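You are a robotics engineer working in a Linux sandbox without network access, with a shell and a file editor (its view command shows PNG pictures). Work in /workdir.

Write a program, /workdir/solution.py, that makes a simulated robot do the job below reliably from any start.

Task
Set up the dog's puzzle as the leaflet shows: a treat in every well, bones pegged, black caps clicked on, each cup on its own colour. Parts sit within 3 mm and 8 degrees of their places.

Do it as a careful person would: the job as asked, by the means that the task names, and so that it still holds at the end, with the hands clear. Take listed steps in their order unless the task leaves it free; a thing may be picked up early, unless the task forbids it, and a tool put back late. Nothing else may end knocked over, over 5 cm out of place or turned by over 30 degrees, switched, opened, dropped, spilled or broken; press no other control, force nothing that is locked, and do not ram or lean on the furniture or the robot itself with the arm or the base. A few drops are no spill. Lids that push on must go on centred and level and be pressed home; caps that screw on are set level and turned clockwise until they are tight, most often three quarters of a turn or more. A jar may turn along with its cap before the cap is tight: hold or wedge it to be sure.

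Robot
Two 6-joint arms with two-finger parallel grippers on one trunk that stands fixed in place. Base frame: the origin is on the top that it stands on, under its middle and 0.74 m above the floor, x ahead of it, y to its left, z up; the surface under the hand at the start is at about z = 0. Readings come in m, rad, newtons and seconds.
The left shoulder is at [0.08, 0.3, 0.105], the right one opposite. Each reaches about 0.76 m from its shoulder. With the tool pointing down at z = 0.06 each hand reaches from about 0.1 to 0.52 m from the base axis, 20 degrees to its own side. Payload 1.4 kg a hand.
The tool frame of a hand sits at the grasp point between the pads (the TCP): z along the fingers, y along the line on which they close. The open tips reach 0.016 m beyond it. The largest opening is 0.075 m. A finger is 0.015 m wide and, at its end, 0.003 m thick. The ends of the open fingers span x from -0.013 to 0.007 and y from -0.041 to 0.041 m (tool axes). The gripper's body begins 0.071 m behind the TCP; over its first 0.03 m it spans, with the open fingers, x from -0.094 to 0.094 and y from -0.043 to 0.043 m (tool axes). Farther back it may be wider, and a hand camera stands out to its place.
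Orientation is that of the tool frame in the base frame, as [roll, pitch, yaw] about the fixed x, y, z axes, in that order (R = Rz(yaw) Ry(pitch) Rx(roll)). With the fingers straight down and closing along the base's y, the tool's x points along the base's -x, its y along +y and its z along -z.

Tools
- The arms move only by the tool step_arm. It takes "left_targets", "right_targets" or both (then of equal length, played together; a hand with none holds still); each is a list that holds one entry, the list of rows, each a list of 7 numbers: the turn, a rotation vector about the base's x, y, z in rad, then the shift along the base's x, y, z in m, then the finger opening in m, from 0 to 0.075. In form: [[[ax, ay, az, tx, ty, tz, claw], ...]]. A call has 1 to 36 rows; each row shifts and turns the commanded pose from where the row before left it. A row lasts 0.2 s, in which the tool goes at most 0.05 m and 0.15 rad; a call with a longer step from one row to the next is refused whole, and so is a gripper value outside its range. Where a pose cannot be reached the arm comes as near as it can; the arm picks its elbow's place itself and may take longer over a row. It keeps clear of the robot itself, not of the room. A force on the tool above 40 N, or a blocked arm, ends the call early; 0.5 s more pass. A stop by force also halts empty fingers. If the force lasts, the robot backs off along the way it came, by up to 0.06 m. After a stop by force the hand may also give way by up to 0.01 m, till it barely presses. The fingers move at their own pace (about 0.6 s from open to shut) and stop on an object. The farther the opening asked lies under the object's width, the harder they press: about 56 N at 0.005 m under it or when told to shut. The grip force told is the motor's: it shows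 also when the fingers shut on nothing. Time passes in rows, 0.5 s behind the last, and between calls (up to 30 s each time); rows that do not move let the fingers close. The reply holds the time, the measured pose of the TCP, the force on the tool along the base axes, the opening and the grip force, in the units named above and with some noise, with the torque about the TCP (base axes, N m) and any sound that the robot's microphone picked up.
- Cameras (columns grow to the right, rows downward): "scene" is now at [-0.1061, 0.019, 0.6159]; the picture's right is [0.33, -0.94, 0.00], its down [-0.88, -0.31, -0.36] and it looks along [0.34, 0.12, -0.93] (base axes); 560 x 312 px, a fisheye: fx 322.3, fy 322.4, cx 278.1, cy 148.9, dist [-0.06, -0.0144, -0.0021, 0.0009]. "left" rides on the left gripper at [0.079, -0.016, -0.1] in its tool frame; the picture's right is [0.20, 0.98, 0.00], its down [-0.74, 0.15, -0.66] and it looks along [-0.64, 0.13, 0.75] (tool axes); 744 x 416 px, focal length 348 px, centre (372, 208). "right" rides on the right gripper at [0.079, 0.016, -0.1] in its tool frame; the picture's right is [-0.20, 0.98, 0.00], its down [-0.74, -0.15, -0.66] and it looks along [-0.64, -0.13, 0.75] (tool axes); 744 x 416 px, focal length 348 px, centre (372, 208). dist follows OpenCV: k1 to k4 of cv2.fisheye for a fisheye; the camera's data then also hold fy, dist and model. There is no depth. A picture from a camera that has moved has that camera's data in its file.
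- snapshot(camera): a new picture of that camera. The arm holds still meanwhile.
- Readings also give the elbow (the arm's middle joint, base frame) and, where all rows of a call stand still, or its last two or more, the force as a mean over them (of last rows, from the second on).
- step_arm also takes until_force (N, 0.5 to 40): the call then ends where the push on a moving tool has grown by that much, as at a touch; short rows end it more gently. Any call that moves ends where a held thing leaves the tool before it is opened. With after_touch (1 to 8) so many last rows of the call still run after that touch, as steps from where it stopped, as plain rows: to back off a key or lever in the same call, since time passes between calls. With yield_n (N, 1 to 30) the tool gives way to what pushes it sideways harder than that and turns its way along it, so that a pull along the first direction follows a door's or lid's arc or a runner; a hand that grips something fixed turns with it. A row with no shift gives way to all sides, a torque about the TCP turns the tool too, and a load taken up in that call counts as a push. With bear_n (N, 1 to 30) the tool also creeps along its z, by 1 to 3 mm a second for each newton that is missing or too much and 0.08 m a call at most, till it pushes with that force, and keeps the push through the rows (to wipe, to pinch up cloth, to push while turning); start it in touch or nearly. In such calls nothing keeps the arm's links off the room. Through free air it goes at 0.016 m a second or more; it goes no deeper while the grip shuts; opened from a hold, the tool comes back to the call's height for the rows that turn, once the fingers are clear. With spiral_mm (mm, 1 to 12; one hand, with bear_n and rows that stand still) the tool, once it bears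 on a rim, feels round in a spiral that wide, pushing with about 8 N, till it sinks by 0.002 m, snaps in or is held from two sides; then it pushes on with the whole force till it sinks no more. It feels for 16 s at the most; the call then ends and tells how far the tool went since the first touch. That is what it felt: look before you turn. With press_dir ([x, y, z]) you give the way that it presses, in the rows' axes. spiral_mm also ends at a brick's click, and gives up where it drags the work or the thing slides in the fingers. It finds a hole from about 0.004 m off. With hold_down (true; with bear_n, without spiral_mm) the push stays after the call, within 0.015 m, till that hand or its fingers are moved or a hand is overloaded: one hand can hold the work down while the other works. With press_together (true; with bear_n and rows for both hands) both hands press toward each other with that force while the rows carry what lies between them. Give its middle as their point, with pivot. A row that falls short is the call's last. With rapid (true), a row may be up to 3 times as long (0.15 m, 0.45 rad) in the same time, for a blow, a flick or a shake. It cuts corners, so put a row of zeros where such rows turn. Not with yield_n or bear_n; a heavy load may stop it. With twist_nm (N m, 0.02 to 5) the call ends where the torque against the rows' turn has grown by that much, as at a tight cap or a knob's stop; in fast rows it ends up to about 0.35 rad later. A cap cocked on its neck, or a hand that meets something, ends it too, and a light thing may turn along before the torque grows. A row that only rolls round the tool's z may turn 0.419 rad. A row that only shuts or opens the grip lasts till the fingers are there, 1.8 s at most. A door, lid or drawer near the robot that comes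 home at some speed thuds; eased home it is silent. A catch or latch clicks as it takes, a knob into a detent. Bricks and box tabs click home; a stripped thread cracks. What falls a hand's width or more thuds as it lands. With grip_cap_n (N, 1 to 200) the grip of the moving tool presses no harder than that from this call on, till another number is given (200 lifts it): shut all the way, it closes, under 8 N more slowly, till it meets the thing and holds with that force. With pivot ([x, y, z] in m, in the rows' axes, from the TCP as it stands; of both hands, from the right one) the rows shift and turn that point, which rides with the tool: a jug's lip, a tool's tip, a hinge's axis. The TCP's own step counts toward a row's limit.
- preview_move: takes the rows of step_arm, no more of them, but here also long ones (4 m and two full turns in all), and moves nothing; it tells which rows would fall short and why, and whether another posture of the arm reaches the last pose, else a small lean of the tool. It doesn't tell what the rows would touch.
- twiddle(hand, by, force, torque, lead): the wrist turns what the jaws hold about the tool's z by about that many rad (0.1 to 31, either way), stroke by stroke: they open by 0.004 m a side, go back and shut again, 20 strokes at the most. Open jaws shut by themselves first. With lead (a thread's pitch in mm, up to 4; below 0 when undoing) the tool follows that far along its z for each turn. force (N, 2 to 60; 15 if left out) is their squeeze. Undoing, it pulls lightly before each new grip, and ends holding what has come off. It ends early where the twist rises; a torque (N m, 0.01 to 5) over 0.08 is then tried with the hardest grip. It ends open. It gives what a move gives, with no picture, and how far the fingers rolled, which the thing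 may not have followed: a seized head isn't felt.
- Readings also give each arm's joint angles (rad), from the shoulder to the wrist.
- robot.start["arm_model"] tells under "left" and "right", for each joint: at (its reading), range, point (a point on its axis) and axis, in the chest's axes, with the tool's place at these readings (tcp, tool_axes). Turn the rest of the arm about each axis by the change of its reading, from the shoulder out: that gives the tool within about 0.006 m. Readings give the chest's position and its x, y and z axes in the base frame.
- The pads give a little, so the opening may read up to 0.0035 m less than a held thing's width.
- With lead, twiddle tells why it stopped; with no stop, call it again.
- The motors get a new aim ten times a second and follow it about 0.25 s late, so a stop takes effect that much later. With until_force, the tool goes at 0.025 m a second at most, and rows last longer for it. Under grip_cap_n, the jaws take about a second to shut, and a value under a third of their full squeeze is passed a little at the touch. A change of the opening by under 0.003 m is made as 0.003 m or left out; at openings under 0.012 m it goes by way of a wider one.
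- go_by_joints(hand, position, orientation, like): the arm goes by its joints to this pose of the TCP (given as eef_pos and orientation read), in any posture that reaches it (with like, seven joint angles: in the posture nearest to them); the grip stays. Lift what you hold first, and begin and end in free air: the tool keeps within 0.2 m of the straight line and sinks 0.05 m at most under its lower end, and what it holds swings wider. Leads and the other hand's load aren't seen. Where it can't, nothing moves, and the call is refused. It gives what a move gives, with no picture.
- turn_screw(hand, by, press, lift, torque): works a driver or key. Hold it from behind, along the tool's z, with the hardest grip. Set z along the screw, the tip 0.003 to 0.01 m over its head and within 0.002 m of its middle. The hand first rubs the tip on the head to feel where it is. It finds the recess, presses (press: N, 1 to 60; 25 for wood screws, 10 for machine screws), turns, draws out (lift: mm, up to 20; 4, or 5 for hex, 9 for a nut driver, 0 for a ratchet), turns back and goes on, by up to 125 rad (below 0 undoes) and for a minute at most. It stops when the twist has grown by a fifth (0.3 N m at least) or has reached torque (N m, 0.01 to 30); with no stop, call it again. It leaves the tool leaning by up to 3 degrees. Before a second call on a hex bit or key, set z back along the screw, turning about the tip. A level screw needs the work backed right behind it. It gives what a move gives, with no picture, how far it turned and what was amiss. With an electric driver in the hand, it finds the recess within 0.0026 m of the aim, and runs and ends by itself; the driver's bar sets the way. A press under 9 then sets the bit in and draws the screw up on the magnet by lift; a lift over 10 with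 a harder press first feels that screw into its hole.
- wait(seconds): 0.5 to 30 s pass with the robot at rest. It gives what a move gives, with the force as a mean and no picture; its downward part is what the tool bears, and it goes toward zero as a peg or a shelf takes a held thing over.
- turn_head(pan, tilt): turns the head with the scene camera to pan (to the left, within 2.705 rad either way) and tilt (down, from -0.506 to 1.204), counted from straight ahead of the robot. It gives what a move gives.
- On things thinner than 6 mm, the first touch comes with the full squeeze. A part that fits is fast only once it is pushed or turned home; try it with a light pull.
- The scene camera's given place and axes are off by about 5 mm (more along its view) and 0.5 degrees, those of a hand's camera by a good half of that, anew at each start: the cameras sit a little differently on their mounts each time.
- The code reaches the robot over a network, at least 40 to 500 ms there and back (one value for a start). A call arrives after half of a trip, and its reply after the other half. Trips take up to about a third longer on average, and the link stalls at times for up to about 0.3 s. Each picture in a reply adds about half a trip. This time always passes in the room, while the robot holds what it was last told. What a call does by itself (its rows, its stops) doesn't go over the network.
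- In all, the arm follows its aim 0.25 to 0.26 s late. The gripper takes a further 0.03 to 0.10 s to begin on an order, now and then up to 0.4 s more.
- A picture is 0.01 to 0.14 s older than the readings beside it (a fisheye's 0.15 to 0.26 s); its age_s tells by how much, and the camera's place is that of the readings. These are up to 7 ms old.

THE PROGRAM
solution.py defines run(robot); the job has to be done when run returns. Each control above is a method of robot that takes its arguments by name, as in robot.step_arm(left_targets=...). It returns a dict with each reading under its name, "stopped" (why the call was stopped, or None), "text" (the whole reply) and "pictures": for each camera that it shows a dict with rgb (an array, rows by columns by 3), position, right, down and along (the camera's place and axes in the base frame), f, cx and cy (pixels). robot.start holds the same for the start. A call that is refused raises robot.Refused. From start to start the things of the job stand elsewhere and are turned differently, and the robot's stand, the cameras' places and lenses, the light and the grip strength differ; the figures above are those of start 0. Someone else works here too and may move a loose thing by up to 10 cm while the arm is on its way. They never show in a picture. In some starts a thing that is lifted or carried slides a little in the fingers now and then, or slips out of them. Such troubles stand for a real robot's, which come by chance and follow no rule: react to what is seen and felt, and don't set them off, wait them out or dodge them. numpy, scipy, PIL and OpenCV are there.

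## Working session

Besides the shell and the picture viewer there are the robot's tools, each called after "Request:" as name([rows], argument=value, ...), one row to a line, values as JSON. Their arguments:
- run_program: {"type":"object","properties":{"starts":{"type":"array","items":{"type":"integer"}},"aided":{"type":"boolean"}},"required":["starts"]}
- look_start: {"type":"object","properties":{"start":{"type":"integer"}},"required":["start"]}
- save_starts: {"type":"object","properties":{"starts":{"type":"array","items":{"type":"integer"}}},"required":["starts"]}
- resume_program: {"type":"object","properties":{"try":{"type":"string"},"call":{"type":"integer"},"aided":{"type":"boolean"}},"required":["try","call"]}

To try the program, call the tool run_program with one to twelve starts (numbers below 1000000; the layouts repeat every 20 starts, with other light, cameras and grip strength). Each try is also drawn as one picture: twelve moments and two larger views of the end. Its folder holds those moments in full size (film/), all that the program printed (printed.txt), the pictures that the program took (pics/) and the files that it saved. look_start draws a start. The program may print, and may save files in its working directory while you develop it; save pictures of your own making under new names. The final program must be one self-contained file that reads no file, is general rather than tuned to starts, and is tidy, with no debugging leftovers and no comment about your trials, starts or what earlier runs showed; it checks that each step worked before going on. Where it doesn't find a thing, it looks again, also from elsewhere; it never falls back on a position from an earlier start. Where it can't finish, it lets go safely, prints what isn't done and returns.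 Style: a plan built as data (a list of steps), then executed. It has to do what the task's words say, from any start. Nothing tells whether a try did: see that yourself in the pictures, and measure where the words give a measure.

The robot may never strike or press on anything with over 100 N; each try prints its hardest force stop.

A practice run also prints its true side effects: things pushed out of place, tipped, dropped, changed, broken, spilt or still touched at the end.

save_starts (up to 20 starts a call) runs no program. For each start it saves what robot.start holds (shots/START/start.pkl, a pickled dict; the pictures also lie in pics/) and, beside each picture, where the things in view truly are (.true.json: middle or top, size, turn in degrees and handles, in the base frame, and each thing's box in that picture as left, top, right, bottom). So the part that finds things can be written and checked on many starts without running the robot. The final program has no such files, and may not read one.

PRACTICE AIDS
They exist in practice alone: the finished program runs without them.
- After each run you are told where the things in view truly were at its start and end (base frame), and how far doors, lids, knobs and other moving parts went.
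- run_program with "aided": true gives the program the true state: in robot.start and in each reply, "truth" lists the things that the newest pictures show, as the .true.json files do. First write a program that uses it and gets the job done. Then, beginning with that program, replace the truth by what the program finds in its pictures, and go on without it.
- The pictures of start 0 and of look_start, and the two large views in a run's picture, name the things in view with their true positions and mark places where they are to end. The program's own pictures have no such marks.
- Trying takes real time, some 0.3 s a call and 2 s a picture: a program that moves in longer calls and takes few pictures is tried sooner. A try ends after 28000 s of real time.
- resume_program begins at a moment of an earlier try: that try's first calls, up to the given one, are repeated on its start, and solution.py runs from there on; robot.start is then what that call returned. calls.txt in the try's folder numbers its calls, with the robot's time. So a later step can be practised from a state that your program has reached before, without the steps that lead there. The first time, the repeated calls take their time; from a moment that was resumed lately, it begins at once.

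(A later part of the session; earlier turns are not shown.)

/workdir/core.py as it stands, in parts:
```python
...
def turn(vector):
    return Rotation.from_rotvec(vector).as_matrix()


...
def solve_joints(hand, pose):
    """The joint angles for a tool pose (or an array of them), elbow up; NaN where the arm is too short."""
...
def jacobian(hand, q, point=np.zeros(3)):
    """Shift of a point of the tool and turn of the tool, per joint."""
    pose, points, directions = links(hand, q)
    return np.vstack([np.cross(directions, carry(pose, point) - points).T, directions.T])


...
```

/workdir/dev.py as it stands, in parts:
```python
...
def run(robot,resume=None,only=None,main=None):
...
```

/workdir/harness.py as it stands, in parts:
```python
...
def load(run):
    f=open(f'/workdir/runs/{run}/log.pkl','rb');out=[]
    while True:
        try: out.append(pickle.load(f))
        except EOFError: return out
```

```bash
cd /workdir && cat src/g_job.py; cat kv.py ed.py
```

```text
# ------------------------------------------------------------------------------------ the plan

@dataclass(eq=False)
class Step:
    """One part and its seat, which is given in the board's frame."""
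    name: str
    kind: Kind
    seat: np.ndarray
    entry: float            # how far above its seat the part meets the board or what is on it
    after: list             # the steps that have to be done first
    push: float = 0.0       # N
    done: bool = False


def make_plan(ring_colours):
    """The leaflet's steps, in its order."""
    wells = sorted(BONE_WELLS + [ring + Z * COLLAR_HEIGHT for ring in RINGS], key=lambda well: (-well[0], well[1]))
    treats = [Step(f"treat {i + 1}", TREAT, well + Z * 0.006, 0.003, []) for i, well in enumerate(wells)]
    bones = [Step(f"bone {i + 1}", BONE, post + Z * 0.012, POST_HEIGHT, treats) for i, post in enumerate(POSTS)]
    caps = [Step(f"cap {i + 1}", CAP, post + Z * 0.033, 0.012, bones, push=25.0) for i, post in enumerate(POSTS)]
    pegs = [Step(f"peg {i + 1}", PEG, hole + Z * 0.009, 0.017, caps) for i, hole in enumerate(PEG_HOLES)]
    cups = [Step(f"{colour} cup", CUPS[colour], RINGS[ring_colours.index(colour)] + Z * 0.021, COLLAR_HEIGHT, pegs)
            for colour in CUP_COLOURS]
    return treats + bones + caps + pegs + cups


# ------------------------------------------------------------------------------------- the job

class Job:
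    PARKED, ACROSS = 2.35, -0.45    # the arms' bearings for the head camera's pictures
    HOVER = 0.012
    SURE = 0.4                      # the score of a close fit that can be trusted

    def __init__(self, robot):
        self.robot = robot
        self.arms = [Arm(robot, hand) for hand in SIDE]
        self.board = self.outline = self.table = self.head = None
        self.plan, self.loose, self.refuted, self.calibrated = [], [], [], []

    # What is where

    def seat(self, step, board=None):
        return chain(board or self.board, (step.seat, np.eye(3)))

    def seated(self):
        sunk = {TREAT: Z * -0.016}
        return [Part(step.kind, shifted(self.seat(step), sunk.get(step.kind, 0.0)), doubt=0.0)
                for step in self.plan if step.done]

    def room(self, without=None):
        fixtures = [(post, POST_RADIUS, POST_HEIGHT) for post in POSTS] + [(ring, COLLAR_RADIUS, COLLAR_HEIGHT) for ring in RINGS]
        columns = [[*carry(self.board, foot)[:2], radius, BOARD_TOP + height, True] for foot, radius, height in fixtures]
        others = [part for part in self.loose if part.score > 0.3 and not (without and overlap(part, without))]
        for part in self.seated() + others:
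            columns += part.columns()
        return Room(np.array(columns + self.table.columns), self.table.boxes + [board_box(self.board)], [])

    def head_view(self, bearing):
        for arm in self.arms:
            self.park(arm, bearing)
        self.robot.wait(seconds=0.5)
        view = View(self.robot.snapshot(camera="scene")["pictures"]["scene"], self.head)
        for arm in self.arms:
            hide_arm(view, arm.hand, arm.q)
        return view

    def survey(self, thorough=False):
        """Finds the board and the loose parts with the head camera."""
        views = [self.head_view(bearing) for bearing in (self.ACROSS, self.PARKED)[not thorough:]][::-1]
        found = find_board(views[0])
        if found is None:
            raise Trouble("the board is not in view")
        if self.table is None:
            self.outline, self.plan = board_outline(found[1]), make_plan(found[1])
            fit = fit_board(views[0], self.outline, found[0], spread(0.02, 0.02, 0.006, 0.009, 0.009, 0.1), 10, (-0.04, 0, 0.04))
            self.board = level_pose(fit.pose, BOARD_TOP)
            self.head = camera_seen(views[0], fit, self.board)[0]
            views = [view.seen_from(self.head) for view in views]
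            self.table = Table(views, self.board)
            log('board', self.board[0] * 1000, np.degrees(heading(self.board[1][:, 0])), fit.score)  #D
        self.loose = []
        for part in sorted((part for view in views for part in spot_parts(view, self.table, self.board, self.seated())),
                           key=lambda part: -part.score):
            if not any(overlap(part, other) for other in self.loose if other.kind is part.kind):
                self.loose.append(part)
        keep('survey', views[0], self.loose, self)  #D

    # Getting about

    def travel(self, arm, goal, without=None):
        """Takes an arm by a free way to a pose or to joint angles."""
        q = arm.joints(goal) if isinstance(goal, tuple) else goal
        if q is None:
            raise Trouble(f"a pose is out of the {arm.hand} arm's reach")
        points = hand_points(max(arm.gap, arm.opening))
        if arm.held:
            corners = arm.held.kind.shape.corners
            points = np.vstack([points, carry(arm.held.pose, corners[::len(corners) // 60])])
        arm.sweep(route(arm, q, self.room(without), points))

    def park(self, arm, bearing=PARKED):
        goal = tucked(arm, bearing, 0.3, 0.21)
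        if np.abs(goal - arm.q).max() < 0.06:
            return
        if self.table is None:
            arm.sweep([tucked(arm, -arm.q[0]), goal])
        else:
            self.travel(arm, goal)

    def use(self, arm):
        """Gets the other arm out of the way, and this one calibrated."""
        for other in self.arms:
            if other is not arm:
                self.park(other)
        if arm not in self.calibrated:
            self.calibrate(arm)
            self.calibrated.append(arm)

    def viewpoints(self, arm, target, distances):
        """Postures from which the hand camera looks at a point: (joints, distance)."""
        room, points = self.room(), hand_points(FULL_GAP)
        eye, camera_axes = arm.calibration.mount
        for yaw, lean in product(np.arange(-1.5, 1.6, 0.375), np.arange(-0.2, 0.9, 0.2)):
            axes = tool_axes(heading(target - arm_base(arm.hand)) + yaw, lean)
            for distance in distances:
                pose = target - axes @ (eye + camera_axes @ unit(Z - 0.2 * Y) * distance), axes
                q = arm.joints(pose, 0.15)
                if q is not None and pose[0][2] > 0.12 and room_to_spare(room, arm, q, points).min() > 0.04:
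                    yield q, distance
                    break

    def nearest_viewpoint(self, arm, target):
        options = list(self.viewpoints(arm, target, np.arange(0.17, 0.4, 0.02)))
        if not options:
            raise Trouble(f"the {arm.hand} camera can't get near")
        return min(options, key=lambda option: option[1] + 0.02 * abs(option[0][5]))[0]

    def calibrate(self, arm):
        """Looks at the board from the postures that tell most about the arm."""
        calibration = arm.calibration
        options = list(self.viewpoints(arm, self.board[0], np.arange(0.22, 0.6, 0.04)))

        def gain(option):
            slopes, noise = calibration.slopes(option[0], 0), calibration.SCATTER * (1 + (option[1] / 0.3) ** 4)
            return np.linalg.slogdet(noise + slopes @ np.linalg.solve(calibration.information, slopes.T))[1] \
                - np.linalg.slogdet(noise)[1]

        for attempt in range(14):
            seen = len(calibration.sightings)
            if seen == 7 or not options:
                break
            option = max(options, key=gain if seen else lambda option: -option[1])
            options = [other for other in options if other is not option]
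            arm.opening = (FULL_GAP, 0.03)[attempt % 2]
            self.travel(arm, option[0])
            view = arm.look()
            arm.fit_mount(view)
            view.pose = chain(arm.pose, calibration.mount)
            fit = fit_board(self.without_parts(view), self.outline, self.board, spread(*[0.03] * 3, *[0.1] * 3),
                            72 if seen < 2 else 30, np.arange(-0.09, 0.1, 0.03))
            if fit.score > 0.35:
                calibration.sightings.append((arm.q, arm.slack, *camera_seen(view, fit, self.board)))
                calibration.update()
            log(' calib', arm.hand, '%.2f' % fit.score, difference(fit.pose, self.board)[:3] * 1000)  #D
        if len(calibration.sightings) < 4:
            raise Trouble(f"the {arm.hand} camera doesn't make out the board")

    def without_parts(self, view):
        """The view with the seated parts masked."""
        view = view.seen_from(view.pose)
        for part in self.seated():
            if part.kind is not TREAT:
                view.hide(carry(part.pose, part.kind.shape.corners), margin=3)
        return view

    # Choosing a move

    def stations(self, part):
        flips = (0, np.pi) if part.kind.reversible and part.tilt > 1 else (0,)
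        return [Station(part.kind, (part.pose[0], part.pose[1] @ about_x(flip)), self.room(part)) for flip in flips]

    def free_spots(self, kind, without):
        """Flat places with room for a part and the hand round it."""
        room, radius = self.room(without), norm(kind.shape.corners[:, :2]).max()
        room.boxes = room.boxes[1:]
        spots = MAP[::15, ::15][(~grown(~self.table.top | self.table.clutter, 51))[::15, ::15]]
        spots = spots[(spots[:, 0] > 0.1) & (within(self.table.mat, spots, -radius - 0.015) | ~within(self.table.mat, spots, radius + 0.02))]
        spots[:, 2] = MAT_TOP * within(self.table.mat, spots)
        return [spot for spot in spots if min(r.distances(spot[None] + Z * 0.005, floor=-1)[0] for r in (room, TRUNK)) > radius + 0.022]

    def stopovers(self, part, axes_options):
        room = self.room(part)
        spots = [spot for spot in self.free_spots(part.kind, part) if min(norm(spot - arm_base(hand)) for hand in SIDE) < 0.45]
        spots = spots[::1 + len(spots) * len(axes_options) // 400]
        return [(Station(part.kind, resting(part.kind, spot, axes), room), norm(spot - part.pose[0]) + 0.2 * (spot[2] == 0))
                for spot in spots for axes in axes_options]

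    def choose_move(self, part, step):
        """The move that seats the part, or else one that leaves it better placed."""
        kind, sources = part.kind, self.stations(part)
        goal = Station(kind, self.seat(step), self.room(part), step.entry + self.HOVER)
        goal.is_seat = True
        best = cheapest(best_move(self.arms, source, goal) for source in sources)
        log('  direct %.2f' % best.cost)  #D
        if best.cost > 3.0 and kind is not PEG:
            relay = best_relay(self.arms, sources, self.stopovers(part, attitudes(kind, False)), goal)
            log('  relay %.2f' % relay.cost)  #D
            relay.cost += 0.5
            best = cheapest([best, relay])
        if best.cost > 5.5 and kind.round:
            sides = self.stopovers(part, [lying(kind, yaw) for yaw in np.arange(8) * np.pi / 4])
            onward = goal if kind is PEG else min(
                (stop for stop, _ in self.stopovers(part, [np.eye(3)])),
                key=lambda stop: min(least_strains(arm, stop, goal).min() for arm in self.arms))
            relay = best_relay(self.arms, sources, sides, onward)
            log('  relay lying %.2f' % relay.cost)  #D
            relay.cost += 2.0
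            best = cheapest([best, relay])
        return best if np.isfinite(best.cost) else None

    def choose_part(self, step):
        """The likeliest loose part of the step's kind; of equally likely ones, the handiest."""
        def trust(part):
            return min(part.score, 0.6) - 0.3 * sum(overlap(part, other) and part.kind is other.kind for other in self.refuted)

        parts = sorted((part for part in self.loose if part.kind is step.kind), key=trust, reverse=True)
        if not parts:
            raise Trouble(f"no {step.kind.name} is in view")
        goal = Station(step.kind, self.seat(step), self.room(), step.entry + self.HOVER)
        return min((part for part in parts if trust(part) == trust(parts[0])),
                   key=lambda part: min(least_strains(arm, source, goal).min() for arm in self.arms for source in self.stations(part)))

    # Handling parts

    def inspect(self, arm, part):
        """Updates a part from a close look."""
        view = arm.look()
        found = measure(view, part, 0.006 + 1.5 * part.doubt, self.table, self.board)
        keep('inspect', view, [found], self)  #D
        log('  seen', found.kind.name, '%.2f' % found.score, found.pose[0] * 1000, 'tilt %d' % np.degrees(found.tilt), 'moved', (found.pose[0] - part.pose[0]) * 1000)  #D
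        if found.score < self.SURE:
            self.refuted.append(part)
            raise Trouble(f"the {part.kind.name} is not where it was seen")
        part.pose, part.score, part.doubt = found.pose, 1.0, 0.002

    def take(self, part, step):
        """Looks at a part from above its grasp, and lifts it. Gives the move that it was taken for."""
        move = self.choose_move(part, step)
        for _ in range(4):
            arm = move.arm if move else min(self.arms, key=lambda arm: norm(part.pose[0] - arm_base(arm.hand)))
            self.use(arm)
            arm.opening = move.width + FINGER_PLAY + 2 * part.doubt if move else FULL_GAP
            self.travel(arm, backed_off(move.take, RISE) if move else self.nearest_viewpoint(arm, part.pose[0]))
            self.inspect(arm, part)
            move = self.choose_move(part, step)
            if move is None:
                raise Trouble(f"no arm can move the {part.kind.name}")
            miss = difference(backed_off(move.take, RISE), arm.pose)
            if move.arm is arm and norm(miss[:3]) < 0.02 and norm(miss[3:]) < 0.35:
                break
        else:
            raise Trouble(f"the looks at the {part.kind.name} don't agree")
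        log('  take', arm.hand, 'grasp', move.grasp, 'cost %.2f' % move.cost, 'q', arm.q)  #D
        arm.opening = move.width + FINGER_PLAY
        arm.slide(backed_off(move.take, 0.025))
        arm.settle(move.take, within=0.001)
        self.grip(arm, part, move.width)
        arm.slide(shifted(arm.pose, Z * RISE))
        return move

    def grip(self, arm, part, width):
        pose = chain(inverse(arm.pose), part.pose)
        arm.set_fingers(0.0, rest=5, grip_cap_n=part.kind.squeeze)
        log('  grip gap %.1f' % (arm.gap * 1000), 'in hand', pose[0] * 1000, arm.reply[arm.hand + '_finger_force'])  #D
        if not width - 0.005 < arm.gap < width + 0.003:
            raise Trouble(f"the fingers missed the {part.kind.name}")
        arm.held = Part(part.kind, (pose[0] * [1, 0, 1], pose[1]))
        self.loose.remove(part)

    def release(self, arm, rise=RISE):
        arm.held = None
        arm.set_fingers(arm.gap + FINGER_PLAY, rest=3)
        arm.slide(shifted(arm.pose, Z * rise))

    def look_at_held(self, arm):
        """Measures how the part sits in the fingers. Gives the view, with the part masked."""
        view = arm.look()
        found = measure_held(view, arm.calibration.mount, arm.held)
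        keep('held', view, [Part(found.kind, chain(arm.pose, found.pose))], self)  #D
        d = difference(found.pose, arm.held.pose); log('  held %.2f' % found.score, d[:3] * 1000, np.degrees(d[3:]))  #D
        if found.score > 0.3:
            arm.held = found
        view.hide(carry(chain(arm.pose, arm.held.pose), arm.held.kind.shape.corners), margin=3)
        return view

    def tool_for(self, arm, pose):
        """The tool pose that gives the held part a pose; a round part keeps its spin."""
        axes = arm.pose[1] @ arm.held.pose[1]
        axes = swing(axes[:, 2], pose[1][:, 2]) @ axes if arm.held.kind.round else pose[1]
        return chain((pose[0], axes), inverse(arm.held.pose))

    def set_down(self, move):
        arm, kind = move.arm, move.arm.held.kind
        self.travel(arm, shifted(move.leave, Z * RISE))
        self.look_at_held(arm)
        arm.settle(self.tool_for(arm, move.goal.pose), within=0.001)
        self.release(arm)
        part = Part(kind, move.goal.pose, 1.0, 0.005)
        self.loose.append(part)
        return part

    def board_in(self, view):
        """The board as a hand camera's view shows it."""
        fit = fit_board(self.without_parts(view), self.outline, self.board, spread(0.003, 0.003, 0.0015, 0.006, 0.006, 0.015), 16)
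        d = difference(fit.pose, self.board); log('  board %.2f %d' % (fit.score, fit.count), d[:3] * 1000, np.degrees(d[3:]))  #D
        keep('board', view, [(self.outline, fit.pose)], self)  #D
        if fit.score < 0.3:
            raise Trouble("the board is not where it was seen")
        return fit.pose

    def put(self, move, step):
        arm = move.arm
        self.travel(arm, shifted(move.leave, Z * move.goal.rise))
        view = self.look_at_held(arm)
        tool = self.tool_for(arm, self.seat(step, self.board_in(view)))
        arm.settle(shifted(tool, Z * (step.entry + 0.003)), carry(arm.held.pose, -Z * step.kind.half))
        arm.slide(tool, pace=0.003)
        log('  inserted', difference(arm.pose, tool)[:3] * 1000, arm.force)  #D
        if step.push:
            self.press(arm, step.push)
            log('  pressed', difference(arm.pose, tool)[:3] * 1000, arm.force)  #D
        self.release(arm, min(RISE, move.goal.rise + 0.01))
        view = arm.look()  #D
        keep('after', view, [Part(step.kind, self.seat(step))], self)  #D

    def press(self, arm, force):
        pass

    def carry_out(self, step):
        part = self.choose_part(step)
        for _ in range(4):
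            move = self.take(part, step)
            if hasattr(move.goal, "is_seat"):
                self.put(move, step)
                step.done = True
                return
            part = self.set_down(move)
        raise Trouble(f"the {step.kind.name} doesn't come to lie handily")

    def recover(self):
        for arm in self.arms:
            if arm.held or arm.opening == 0:
                self.release(arm, 0.03)
        self.survey()

    def run(self):
        if self.table is None:
            self.robot.turn_head(pan=0.0, tilt=1.05)
            self.survey(thorough=True)
        for step in self.plan:
            for _ in range(3):
                if step.done:
                    break
                keep('step', step, None, self)  #D
                try:
                    self.carry_out(step)
                except Trouble as trouble:
                    print(f"{step.name}: {trouble}")
                    self.recover()
        for arm in self.arms:
            self.park(arm)


def run(robot):
    Job(robot).run()
"""kv.py run tags [from to] : sheet of kept views"""
from dev import *
from dims import sheet
def tile(k,size=260,full=False):
    tag,n,v,things,truth,board=k;v=unpacked(v)
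    items=[(t.kind.shape,t.pose) if isinstance(t,Part) else t for t in things]
    if full or tag in('board','survey'):
        s=-1 if v.fisheye is None else 1.33;h,w=v.hidden.shape;M=np.array([[s,0,w-1 if s<0 else 0],[0,s,h-1 if s<0 else 0.]]);dim=(744,416)
    else:
        ctr=v.project(items[0][1][0]);r=max(np.abs(v.project(carry(items[0][1],things[0].kind.shape.corners))-ctr).max()+14,55);s=size/2/r
        M=np.array([[-s,0,size/2+s*ctr[0]],[0,-s,size/2+s*ctr[1]]]);dim=(size,size)
    im=cv2.warpAffine(np.uint8(v.rgb[...,::-1]),M,dim,flags=cv2.INTER_CUBIC)
    if tag=='survey':
        for t in things:
            if t.score>.22: q=np.int32(M@[*v.project(t.pose[0]),1]);cv2.putText(im,t.kind.name[:2]+'%d'%(t.score*100),(int(q[0])+4,int(q[1])-5),0,.36,(0,255,255),1);cv2.circle(im,tuple(map(int,q)),1,(255,0,255),-1)
    elif DOTS:
      for shape,pose in items:
        for q in cast(v,shape,pose)[1]: cv2.circle(im,tuple(map(int,(M@[*q,1])*16)),10,(255,255,0),-1,cv2.LINE_AA,4)
    cv2.putText(im,f'{n} {tag}',(3,13),0,.45,(0,255,255),1)
    return im
DOTS=not os.environ.get('ND')
if __name__=='__main__':
    a=sys.argv;lo,hi=(int(a[3]),int(a[4])) if len(a)>4 else (0,1e9);full=bool(os.environ.get('FULL'))
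    K=[k for r in a[1].split(',') for k in kept(r) if k[0] in a[2].split(',') and lo<=k[1]<=hi]
    if os.environ.get('KIND'): K=[k for k in K if isinstance(k[3][0],Part) and os.environ['KIND'] in k[3][0].kind.name]
    big=full or any(k[0] in('board','survey') for k in K)
    sheet([tile(k,full=big) for k in K[:6 if big else 24]],2 if big else 6)
def sub(f,a,b,n=1):
    f='/workdir/src/'+f if '/' not in f else f
    s=open(f).read();assert a in s,(f,a);open(f,'w').write(s.replace(a,b,n))
def between(f,a,b,new):
    f='/workdir/src/'+f if '/' not in f else f
    s=open(f).read();i=s.index(a);j=s.index(b,i+1) if b else len(s);open(f,'w').write(s[:i]+new+s[j:])
```

```bash
cd /workdir && cat harness.py; cat runs/014_start0/log.txt | cut -c1-420 | tail -50; ls runs/014_start0 | head -30; ls runs
```

```text
"""Development only: logs every call and reply."""
import pickle,zlib,numpy as np,cv2,traceback,sys
def pack(r):
    r=dict(r);r['pictures']={c:{**p,'rgb':cv2.imencode('.png',p['rgb'],[cv2.IMWRITE_PNG_COMPRESSION,1])[1]} for c,p in r.get('pictures',{}).items()};return r
def unpack(r):
    r=dict(r);r['pictures']={c:{**p,'rgb':cv2.imdecode(p['rgb'],1)} for c,p in r.get('pictures',{}).items()};return r
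class Spy:
    def __init__(s,robot):
        s.r=robot;s.start=robot.start;s.Refused=robot.Refused;s.f=open('log.pkl','wb');s.n=0;s.note('start',{},pack(robot.start));s.truth=robot.start.get('truth');s.all=list(s.truth or [])
    def note(s,*a): pickle.dump(a,s.f);s.f.flush()
    def __getattr__(s,name):
        def call(**k):
            r=getattr(s.r,name)(**k);s.n+=1;s.note(name,k,pack(r))
            if r.get('truth'): s.truth=r['truth'];s.all+=s.truth
            return r
        return call
def load(run):
    f=open(f'/workdir/runs/{run}/log.pkl','rb');out=[]
    while True:
        try: out.append(pickle.load(f))
        except EOFError: return out
left_finger_force: 0.1
left_joint angles: [-2.353, 0.01, 0.0, 1.442, 1.335, 1.581, 0.005]
left_elbow: [0.0441, 0.316, 0.369]
right_eef_pos: [0.356, -0.1005, 0.0769]
right_orientation: 
[66] bear [-0.4  0.2  0.5] [ 0.3 -0.6  0.2] F [-0.4  0.8  6. ] aim-q [  -0.9   -9.  -153.4  165.8    1.4    0.9]
[66] time: 185.0
left_eef_pos: [-0.1531, 0.5125, 0.2171]
left_orientation: [3.133, 0.354, -0.784]
left_force: [-0.8, 0.0, 0.2]
left_mean force: [-0.16, 0.06, 0.33]
left_torque: [-0.01, 0.0, 0.03]
left_finger_gap: 0.075
left_finger_force: 0.1
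left_joint angles: [-2.353, 0.01, 0.0, 1.442, 1.335, 1.581, 0.005]
left_elbow: [0.0441, 0.316, 0.369]
right_eef_pos: [0.3563, -0.1009, 0.0659]
right_orientation: [
[67] bear [-0.3  0.2  0.6] [ 0.3 -0.6  0.2] F [-0.3  0.8  5.5] aim-q [  -0.7   -9.2 -152.7  165.3    1.4    1.1]
[67] time: 188.2
left_eef_pos: [-0.1531, 0.5125, 0.2171]
left_orientation: [3.133, 0.354, -0.784]
left_force: [-0.2, -0.3, -0.1]
left_mean force: [-0.18, 0.18, 0.2]
left_torque: [-0.02, 0.03, 0.05]
left_finger_gap: 0.075
left_finger_force: 0.1
left_joint angles: [-2.353, 0.01, 0.0, 1.442, 1.335, 1.581, 0.005]
left_elbow: [0.0441, 0.316, 0.369]
right_eef_pos: [0.3564, -0.1009, 0.066]
right_orientation: 
[68]     truth-found [ 3.6 -5.9 -0.1] tilt 0 yaw -0.3
[68]   held 0.55 [ 0.1  0.  -0.2] [ 0.1  0.8 -0.1]
[69] out [ 1.   1.4 -1.7] [ 0.6 -1.   0.2] F [-1.  -0.6  1.9] aim-q [  -1.3   -9.5 -161.5  182.9    2.     1. ]
[70] out [ 1.1  1.1 25. ] [ 0.1 -0.4  0.2] F [-1.9  0.  -1.3] aim-q [ -1.1  -8.1 -56.7  63.8   0.6   0.4]
[71] gbj [-0.5  0.3 25. ] [-0.1 -0.   0.1] F [-0.7 -0.8 -0.9] aim-q [-0.5 -0.   0.3 -7.7 -0.1 -1.8]
[71] time: 193.2
left_eef_pos: [-0.1531, 0.5125, 0.2171]
left_orientation: [3.133, 0.354, -0.784]
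left_force: [0.5, 0.9, -0.7]
left_torque: [-0.03, 0.0, 0.02]
left_finger_gap: 0.075
left_finger_force: 0.2
left_joint angles: [-2.353, 0.01, 0.0, 1.442, 1.335, 1.581, 0.005]
left_elbow: [0.0441, 0.316, 0.369]
right_eef_pos: [0.3561, -0.1008, 0.0905]
right_orientation: [-3.122, 0.162, -2.849]
right_force: [
[72]     truth-found [ 3.4 -5.8  0.7] tilt 0 yaw 0.1
[72] end cpu 10
calls.txt
film
film.png
keep.pkl
log.pkl
log.txt
pics
printed.txt
solution.py
002_start1
003_start0
004_start0
005_start0
005_start9
006_start13
006_start14
006_start15
006_start6
007_start14
008_start1
008_start5
009_start0
010_start1
010_start7
011_start0
012_start0
013_start0
014_start0
```

View /workdir/start0/pics/000_scene.png

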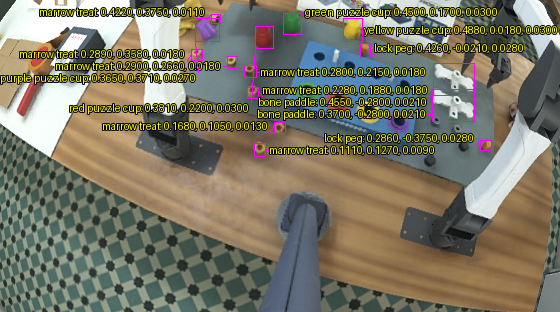

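```bash
cd /workdir && grep '^\[' runs/014_start0/log.txt | grep -v "time:" | cut -c1-200 | tail -62; python3 - <<'E'
from harness import *
L=load('014_start0')
for n in (65,66,67,69,71):
    name,k,r=L[n]
    print(n,name,{a:b for a,b in k.items() if 'targets' not in a});print([x for x in r if x!='text']);print(r['text'][r['text'].index('chest axes'):][:700]);print()
E
```

```text
[18]  calib right 0.55 [-0.   1.9  0.6]
[20]  calib right 0.85 [-0.2 -0.2 -0.6]
[22]  calib right 0.84 [-0.4 -0.5 -0.9]
[24]  calib right 0.78 [-1.2 -0.1 -2.3]
[26]    options 0.63 t0 z21 0.51 t0 z21 0.11 t174 z17 0.15 t177 z19 0.21 t177 z21 0.23 t0 z20 0.12 t178 z20 0.21 t0 z20
[26]     truth-found [ 5.5 -7.2 -0.2] tilt 0 yaw -0.4
[26]   seen bone 0.63 [ 374.5 -272.8   21.3] tilt 0 moved [-4.2  0.3 -0.2]
[26]   direct -0.23
[26]   take right grasp 98 cost -0.23 q [ 0.   0.1  2.   0.9  1.4 -0.5]
[28]    settle [-0.2 -0.4  0.4] [ 0.1  0.  -0. ]
[29]   grip gap 23.0 in hand [ 0.  -0.3 15.9] 21.6
[32]     truth-found [ 3.2 -6.8 -1.7] tilt 1 yaw 0.6
[32]   held 0.52 [ 0.9  0.5 -0.7] [0.4 0.4 0.6]
[32]   board 0.84 68 [ 1.1 -0.6  0.4] [ 0.2  0.1 -0.1]
[33]    settle [-0.4  0.4  1.3] [-0.  -0.4  0.2]
[34]    settle [-0.5  0.1  1.2] [-0.3 -0.5  0.3]
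[35]    settle [-0.7  0.4  1. ] [-0.3 -0.6 -0.4]
[36]    settle [-0.4  0.2  0.9] [-0.3 -0.6 -0.3]
[37]     truth-found [ 4.6 -6.5 -0.6] tilt 1 yaw -0.5
[37]   held 0.53 [ 0.  -0.1  0.2] [-0.3 -0.1 -0. ]
[37] start [ 0.7 -0.3 38.1] [0.3 0.6 0.3] F [1.5 2.  0.1] aim-q [-0.9 -9.7  0.4 -4.   3.3  7.3]
[38] 33 [ 1.4 -1.2 36.4] [-0.1 -0.2 -0. ] F [ 0.  -0.7  0.1] aim-q [  1.9  -7.4   8.9 -11.6  -1.2   6.9]
[39] 28 [ 1.4 -0.9 36.1] [-0.1 -0.4 -0.1] F [1.  1.2 4.6] aim-q [  1.2  -5.7  28.1 -29.4  -5.1   6.8]
[40] 23 [ 2.4  0.6 27.1] [ 0.7 -0.5 -0.3] F [-0.7 -0.8  1.5] aim-q [ 2.7 -0.9  5.1 -0.4 -1.   2.8]
[41] 18 [ 1.9  0.7 26.5] [ 0.5 -0.8  0.2] F [1.7 2.4 4.9] aim-q [  1.2   3.3  18.8 -12.5  -3.    9.5]
[42] 13 [ 2.1  0.8 25. ] [ 0.7 -1.   0.2] F [-0.4 -1.1  5.8] aim-q [  0.9  11.5  24.5 -19.1  -3.4  11.1]
[43] 8 [ 1.9  0.8 24.6] [ 1.1 -1.2  0.1] F [-1.4 -3.4  8.3] aim-q [  0.5  22.5  27.6 -25.   -3.7  11.4]
[44] 3 [ 2.2  0.5 24.4] [ 1.4 -1.5  0. ] F [-0.1 -0.1 11.3] aim-q [  1.5  32.2  31.9 -31.5  -4.2  11.3]
[45] -1 [ 1.9  0.7 24. ] [ 1.7 -1.7 -0.1] F [-2.6 -2.7 10.5] aim-q [  1.4  41.8  34.7 -36.5  -5.4  10.6]
[46]     truth-found [ 0.9 -5.1  1.8] tilt 13 yaw -2.5
[46]   held 0.28 [ 0.4 -1.6  0.8] [ 0.2 11.2  3.6]
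[49]     truth-found [ 2.3 -5.9 -0.6] tilt 0 yaw -8.0
[49]   direct 0.15
[51]    options 0.26 t177 z21 0.21 t177 z20 0.48 t0 z21 0.57 t0 z21 0.24 t176 z9 0.13 t177 z11 0.12 t2 z13 0.09 t1 z12
[51]     truth-found [ 5.2 -8.6 -0.5] tilt 0 yaw -0.5
[51]   seen bone 0.57 [ 459.8 -271.4   21.6] tilt 0 moved [-10.3   1.5   0.6]
[51]   direct 0.26
[51]   take right grasp 73 cost 0.26 q [ 0.   0.4  1.6  0.8  1.5 -0.2]
[53]    settle [ 0.1 -1.7  1.8] [-0.1 -0.  -0.2]
[54]    settle [-0.  -1.6  1.8] [ 0.2  0.  -0.3]
[55]    settle [-0.2 -1.3  1.6] [ 0.2  0.  -0.3]
[56]    settle [-0.4 -0.6  1.1] [0.6 0.1 0.5]
[57]   grip gap 23.0 in hand [-1.  -0.4 14.5] 21.0
[60]     truth-found [ 3.7 -5.4 -0.2] tilt 1 yaw 0.5
[60]   held 0.54 [ 0.4  0.4 -0.1] [-0.1  0.2 -0.1]
[60]   board 0.88 54 [ 0.  -1.7 -0.7] [-0.   0.1 -0.2]
[61]    settle [-0.4 -0.8  0.9] [ 0.1 -0.1  0.1]
[62]    settle [ 0.7 -0.8  1.6] [ 0.2 -0.2 -0.2]
[63]    settle [ 0.3 -0.2  0.3] [ 0.1  0.  -0.1]
[64]     truth-found [ 4.6 -5.9  0.1] tilt 0 yaw -0.2
[64]   held 0.53 [-0.  -0.1  0.1] [-0.   0.1 -0.1]
[64] start [-0.3  0.2 38.7] [-0.1 -0.   0.1] F [ 1.3  0.5 -0.2] aim-q [-1.1 -6.2 -4.8  2.6  0.7  0.1]
[65] bear [-0.7  0.6 11.5] [ 0.1 -0.3  0.2] F [-0.5 -0.1  0.9] aim-q [  -2.3   -8.6 -109.9  115.5    1.    -0.8]
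[66] bear [-0.4  0.2  0.5] [ 0.3 -0.6  0.2] F [-0.4  0.8  6. ] aim-q [  -0.9   -9.  -153.4  165.8    1.4    0.9]
[67] bear [-0.3  0.2  0.6] [ 0.3 -0.6  0.2] F [-0.3  0.8  5.5] aim-q [  -0.7   -9.2 -152.7  165.3    1.4    1.1]
[68]     truth-found [ 3.6 -5.9 -0.1] tilt 0 yaw -0.3
[68]   held 0.55 [ 0.1  0.  -0.2] [ 0.1  0.8 -0.1]
[69] out [ 1.   1.4 -1.7] [ 0.6 -1.   0.2] F [-1.  -0.6  1.9] aim-q [  -1.3   -9.5 -161.5  182.9    2.     1. ]
[70] out [ 1.1  1.1 25. ] [ 0.1 -0.4  0.2] F [-1.9  0.  -1.3] aim-q [ -1.1  -8.1 -56.7  63.8   0.6   0.4]
[71] gbj [-0.5  0.3 25. ] [-0.1 -0.   0.1] F [-0.7 -0.8 -0.9] aim-q [-0.5 -0.   0.3 -7.7 -0.1 -1.8]
[72]     truth-found [ 3.4 -5.8  0.7] tilt 0 yaw 0.1
[72] end cpu 10
65 step_arm {'bear_n': 4, 'press_dir': [0, 0, -1]}
['stopped', 'time', 'left_eef_pos', 'left_orientation', 'left_force', 'left_mean force', 'left_torque', 'left_finger_gap', 'left_finger_force', 'left_joint angles', 'left_elbow', 'right_eef_pos', 'right_orientation', 'right_force', 'right_mean force', 'right_torque', 'right_finger_gap', 'right_finger_force', 'right_joint angles', 'right_elbow', "right joints allow a turn about the tool's z of", 'chest position', 'chest axes', 'head pan, tilt', 'truth', 'pictures']
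chest axes: [[1.0, 0.0, 0.0], [0.0, 1.0, 0.0], [0.0, 0.0, 1.0]]
head pan, tilt: [0.0, 1.051]

66 step_arm {'bear_n': 4, 'press_dir': [0, 0, -1]}
['stopped', 'time', 'left_eef_pos', 'left_orientation', 'left_force', 'left_mean force', 'left_torque', 'left_finger_gap', 'left_finger_force', 'left_joint angles', 'left_elbow', 'right_eef_pos', 'right_orientation', 'right_force', 'right_mean force', 'right_torque', 'right_finger_gap', 'right_finger_force', 'right_joint angles', 'right_elbow', "right joints allow a turn about the tool's z of", 'chest position', 'chest axes', 'head pan, tilt', 'truth', 'pictures']
chest axes: [[1.0, 0.0, 0.0001], [0.0, 1.0, 0.0], [-0.0001, 0.0, 1.0]]
head pan, tilt: [0.0, 1.051]

67 step_arm {'bear_n': 4, 'press_dir': [0, 0, -1]}
['stopped', 'time', 'left_eef_pos', 'left_orientation', 'left_force', 'left_mean force', 'left_torque', 'left_finger_gap', 'left_finger_force', 'left_joint angles', 'left_elbow', 'right_eef_pos', 'right_orientation', 'right_force', 'right_mean force', 'right_torque', 'right_finger_gap', 'right_finger_force', 'right_joint angles', 'right_elbow', "right joints allow a turn about the tool's z of", 'chest position', 'chest axes', 'head pan, tilt', 'truth', 'pictures']
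chest axes: [[1.0, 0.0, 0.0001], [0.0, 1.0, 0.0], [-0.0001, 0.0, 1.0]]
head pan, tilt: [0.0, 1.051]

69 step_arm {}
['stopped', 'time', 'left_eef_pos', 'left_orientation', 'left_force', 'left_mean force', 'left_torque', 'left_finger_gap', 'left_finger_force', 'left_joint angles', 'left_elbow', 'right_eef_pos', 'right_orientation', 'right_force', 'right_mean force', 'right_torque', 'right_finger_gap', 'right_finger_force', 'right_joint angles', 'right_elbow', "right joints allow a turn about the tool's z of", 'chest position', 'chest axes', 'head pan, tilt', 'truth', 'pictures']
chest axes: [[1.0, 0.0, 0.0], [0.0, 1.0, 0.0], [0.0, 0.0, 1.0]]
head pan, tilt: [0.0, 1.051]

71 go_by_joints {'hand': 'right', 'position': [0.3577000000000001, -0.1, 0.09040000000000009], 'orientation': [-3.124, 0.16900000000000004, -2.8479999999999994]}
['stopped', 'time', 'left_eef_pos', 'left_orientation', 'left_force', 'left_torque', 'left_finger_gap', 'left_finger_force', 'left_joint angles', 'left_elbow', 'right_eef_pos', 'right_orientation', 'right_force', 'right_torque', 'right_finger_gap', 'right_finger_force', 'right_joint angles', 'right_elbow', 'chest position', 'chest axes', 'head pan, tilt', 'truth', 'pictures']
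chest axes: [[1.0, 0.0, 0.0], [0.0, 1.0, 0.0], [0.0, 0.0, 1.0]]
head pan, tilt: [0.0, 1.051]
```

```bash
cd /workdir && cat > wr.py <<'E'
from dev import *
from harness import load
def series(run,hand):
    L=load(run);out=[];cmd=None
    for n,(name,k,r) in enumerate(L):
        if hand+'_eef_pos' not in r: continue
        pose=(np.array(r[hand+'_eef_pos']),Rotation.from_euler('xyz',r[hand+'_orientation']).as_matrix());q=solve_joints(hand,pose)
        if n==0: cmd=pose
        if name=='go_by_joints' and k['hand']==hand: cmd=(np.array(k['position']),Rotation.from_euler('xyz',k['orientation']).as_matrix())
        elif hand+'_targets' in k:
            if 'bear_n' in k or r['stopped']: cmd=None
            if cmd is not None:
                for row in k[hand+'_targets'][0]: cmd=(cmd[0]+row[3:6],turn(row[:3])@cmd[1])
        else: continue
        tau=jacobian(hand,q).T@np.r_[r[hand+'_force'],r[hand+'_torque']]
        out.append((n,q,None if cmd is None else solve_joints(hand,cmd)-q,tau,name,'bear_n' in k))
    return out
if __name__=='__main__':
  np.set_printoptions(precision=2)
  for run,hand in(('014_start0','right'),('013_start0','left'),('013_start0','right')):
    S=series(run,hand);A=[s for s in S if s[2] is not None and s[4]=='step_arm'];D=np.array([s[2] for s in A]);T=np.array([s[3] for s in A])
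    co=[np.polyfit(T[:,j],D[:,j],1) for j in range(6)]
    print(run,hand,len(A),'Kp',np.array([-1/c[0] for c in co]),'off',np.array([c[1]*1000 for c in co]),'res',np.array([(np.polyval(c,T[:,j])-D[:,j]).std()*1000 for j,c in enumerate(co)]),'std',D.std(0)*1000)
    if run.startswith('014'):
      for s in S[-7:]: print(s[0],s[4],np.array([np.polyval(c,t) for c,t in zip(co,s[3])])*1000,None if s[2] is None else s[2]*1000)
E
python3 wr.py
```

```text
014_start0 right 42 Kp [ 291.21  133.58   87.25 -212.72  264.57   20.85] off [-0.17 -5.18  0.2  -5.03 -0.67  3.7 ] res [ 2.9   7.47  6.62 10.3   5.    4.15] std [ 2.99 11.94 11.86 10.44  5.02  4.71]
63 step_arm [ 0.11 -5.91  3.17 -6.45 -0.82  4.93] [-1.13 -6.17 -4.79  2.63  0.69  0.1 ]
65 step_arm [-0.41 -3.51  0.49 -4.15 -0.51  3.78] None
66 step_arm [-1.15 10.26 17.87 -5.24  0.05  0.23] None
67 step_arm [-0.98  8.57 16.04 -5.06 -0.08 -0.8 ] None
69 step_arm [-0.17 -0.97  1.35 -3.52 -0.55  3.34] None
70 step_arm [-1.44 -8.3  -7.7  -3.46  0.04  1.76] None
71 go_by_joints [ 0.2  -7.85 -5.86 -3.69 -0.8   4.41] [-0.47 -0.01  0.28 -7.65 -0.13 -1.8 ]
013_start0 left 157 Kp [115.67  98.36 142.83 195.01  65.34  28.95] off [-0.26 -1.61 -0.09 -4.78 -1.36  1.1 ] res [ 3.9   8.43  5.9  11.35  7.79  6.48] std [ 4.56  9.73  6.7  11.46  7.92  6.78]
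013_start0 right 262 Kp [-442.39  141.89  118.38  152.26  211.41   61.14] off [-2.47 -3.86 -5.34  2.04 -0.3  -1.32] res [ 3.85  8.23  6.3  10.07  5.22  5.72] std [ 3.88  8.83  7.55 10.28  5.24  5.77]
```

```bash
cd /workdir && cat dims.py | sed -n 1,12p | cut -c1-200; python3 kv.py 013_start0 after
```

```text
from core import *
import pickle,sys,time
from scipy.optimize import least_squares
np.set_printoptions(precision=2,suppress=True,linewidth=160)
def mk(o):
    v=View(dict(rgb=o[1],right=X,down=Y,along=Z,position=X,f=348.3,cx=372,cy=208),o[2]);v.rgb=np.float32(o[1]);v.hsv=to_hsv(v.rgb);hide_fingers(v,o[3],o[4]);return v
def draw(v,shape,pose,size=300,r=None):
    p,px,n,c=cast(v,shape,pose);ctr=v.project(pose[0]);r=r or np.abs(px-ctr).max()+10;s=size/2/r
    M=np.array([[-s,0,size/2+s*ctr[0]],[0,-s,size/2+s*ctr[1]]]);im=cv2.warpAffine(np.uint8(v.rgb[...,::-1]),M,(size,size),flags=cv2.INTER_CUBIC)
    for q in px: cv2.circle(im,tuple(np.int32((M@[*q,1])*16)),12,(255,255,0),-1,cv2.LINE_AA,4)
    return im
def sheet(ims,cols,name='v/b.png'):
```

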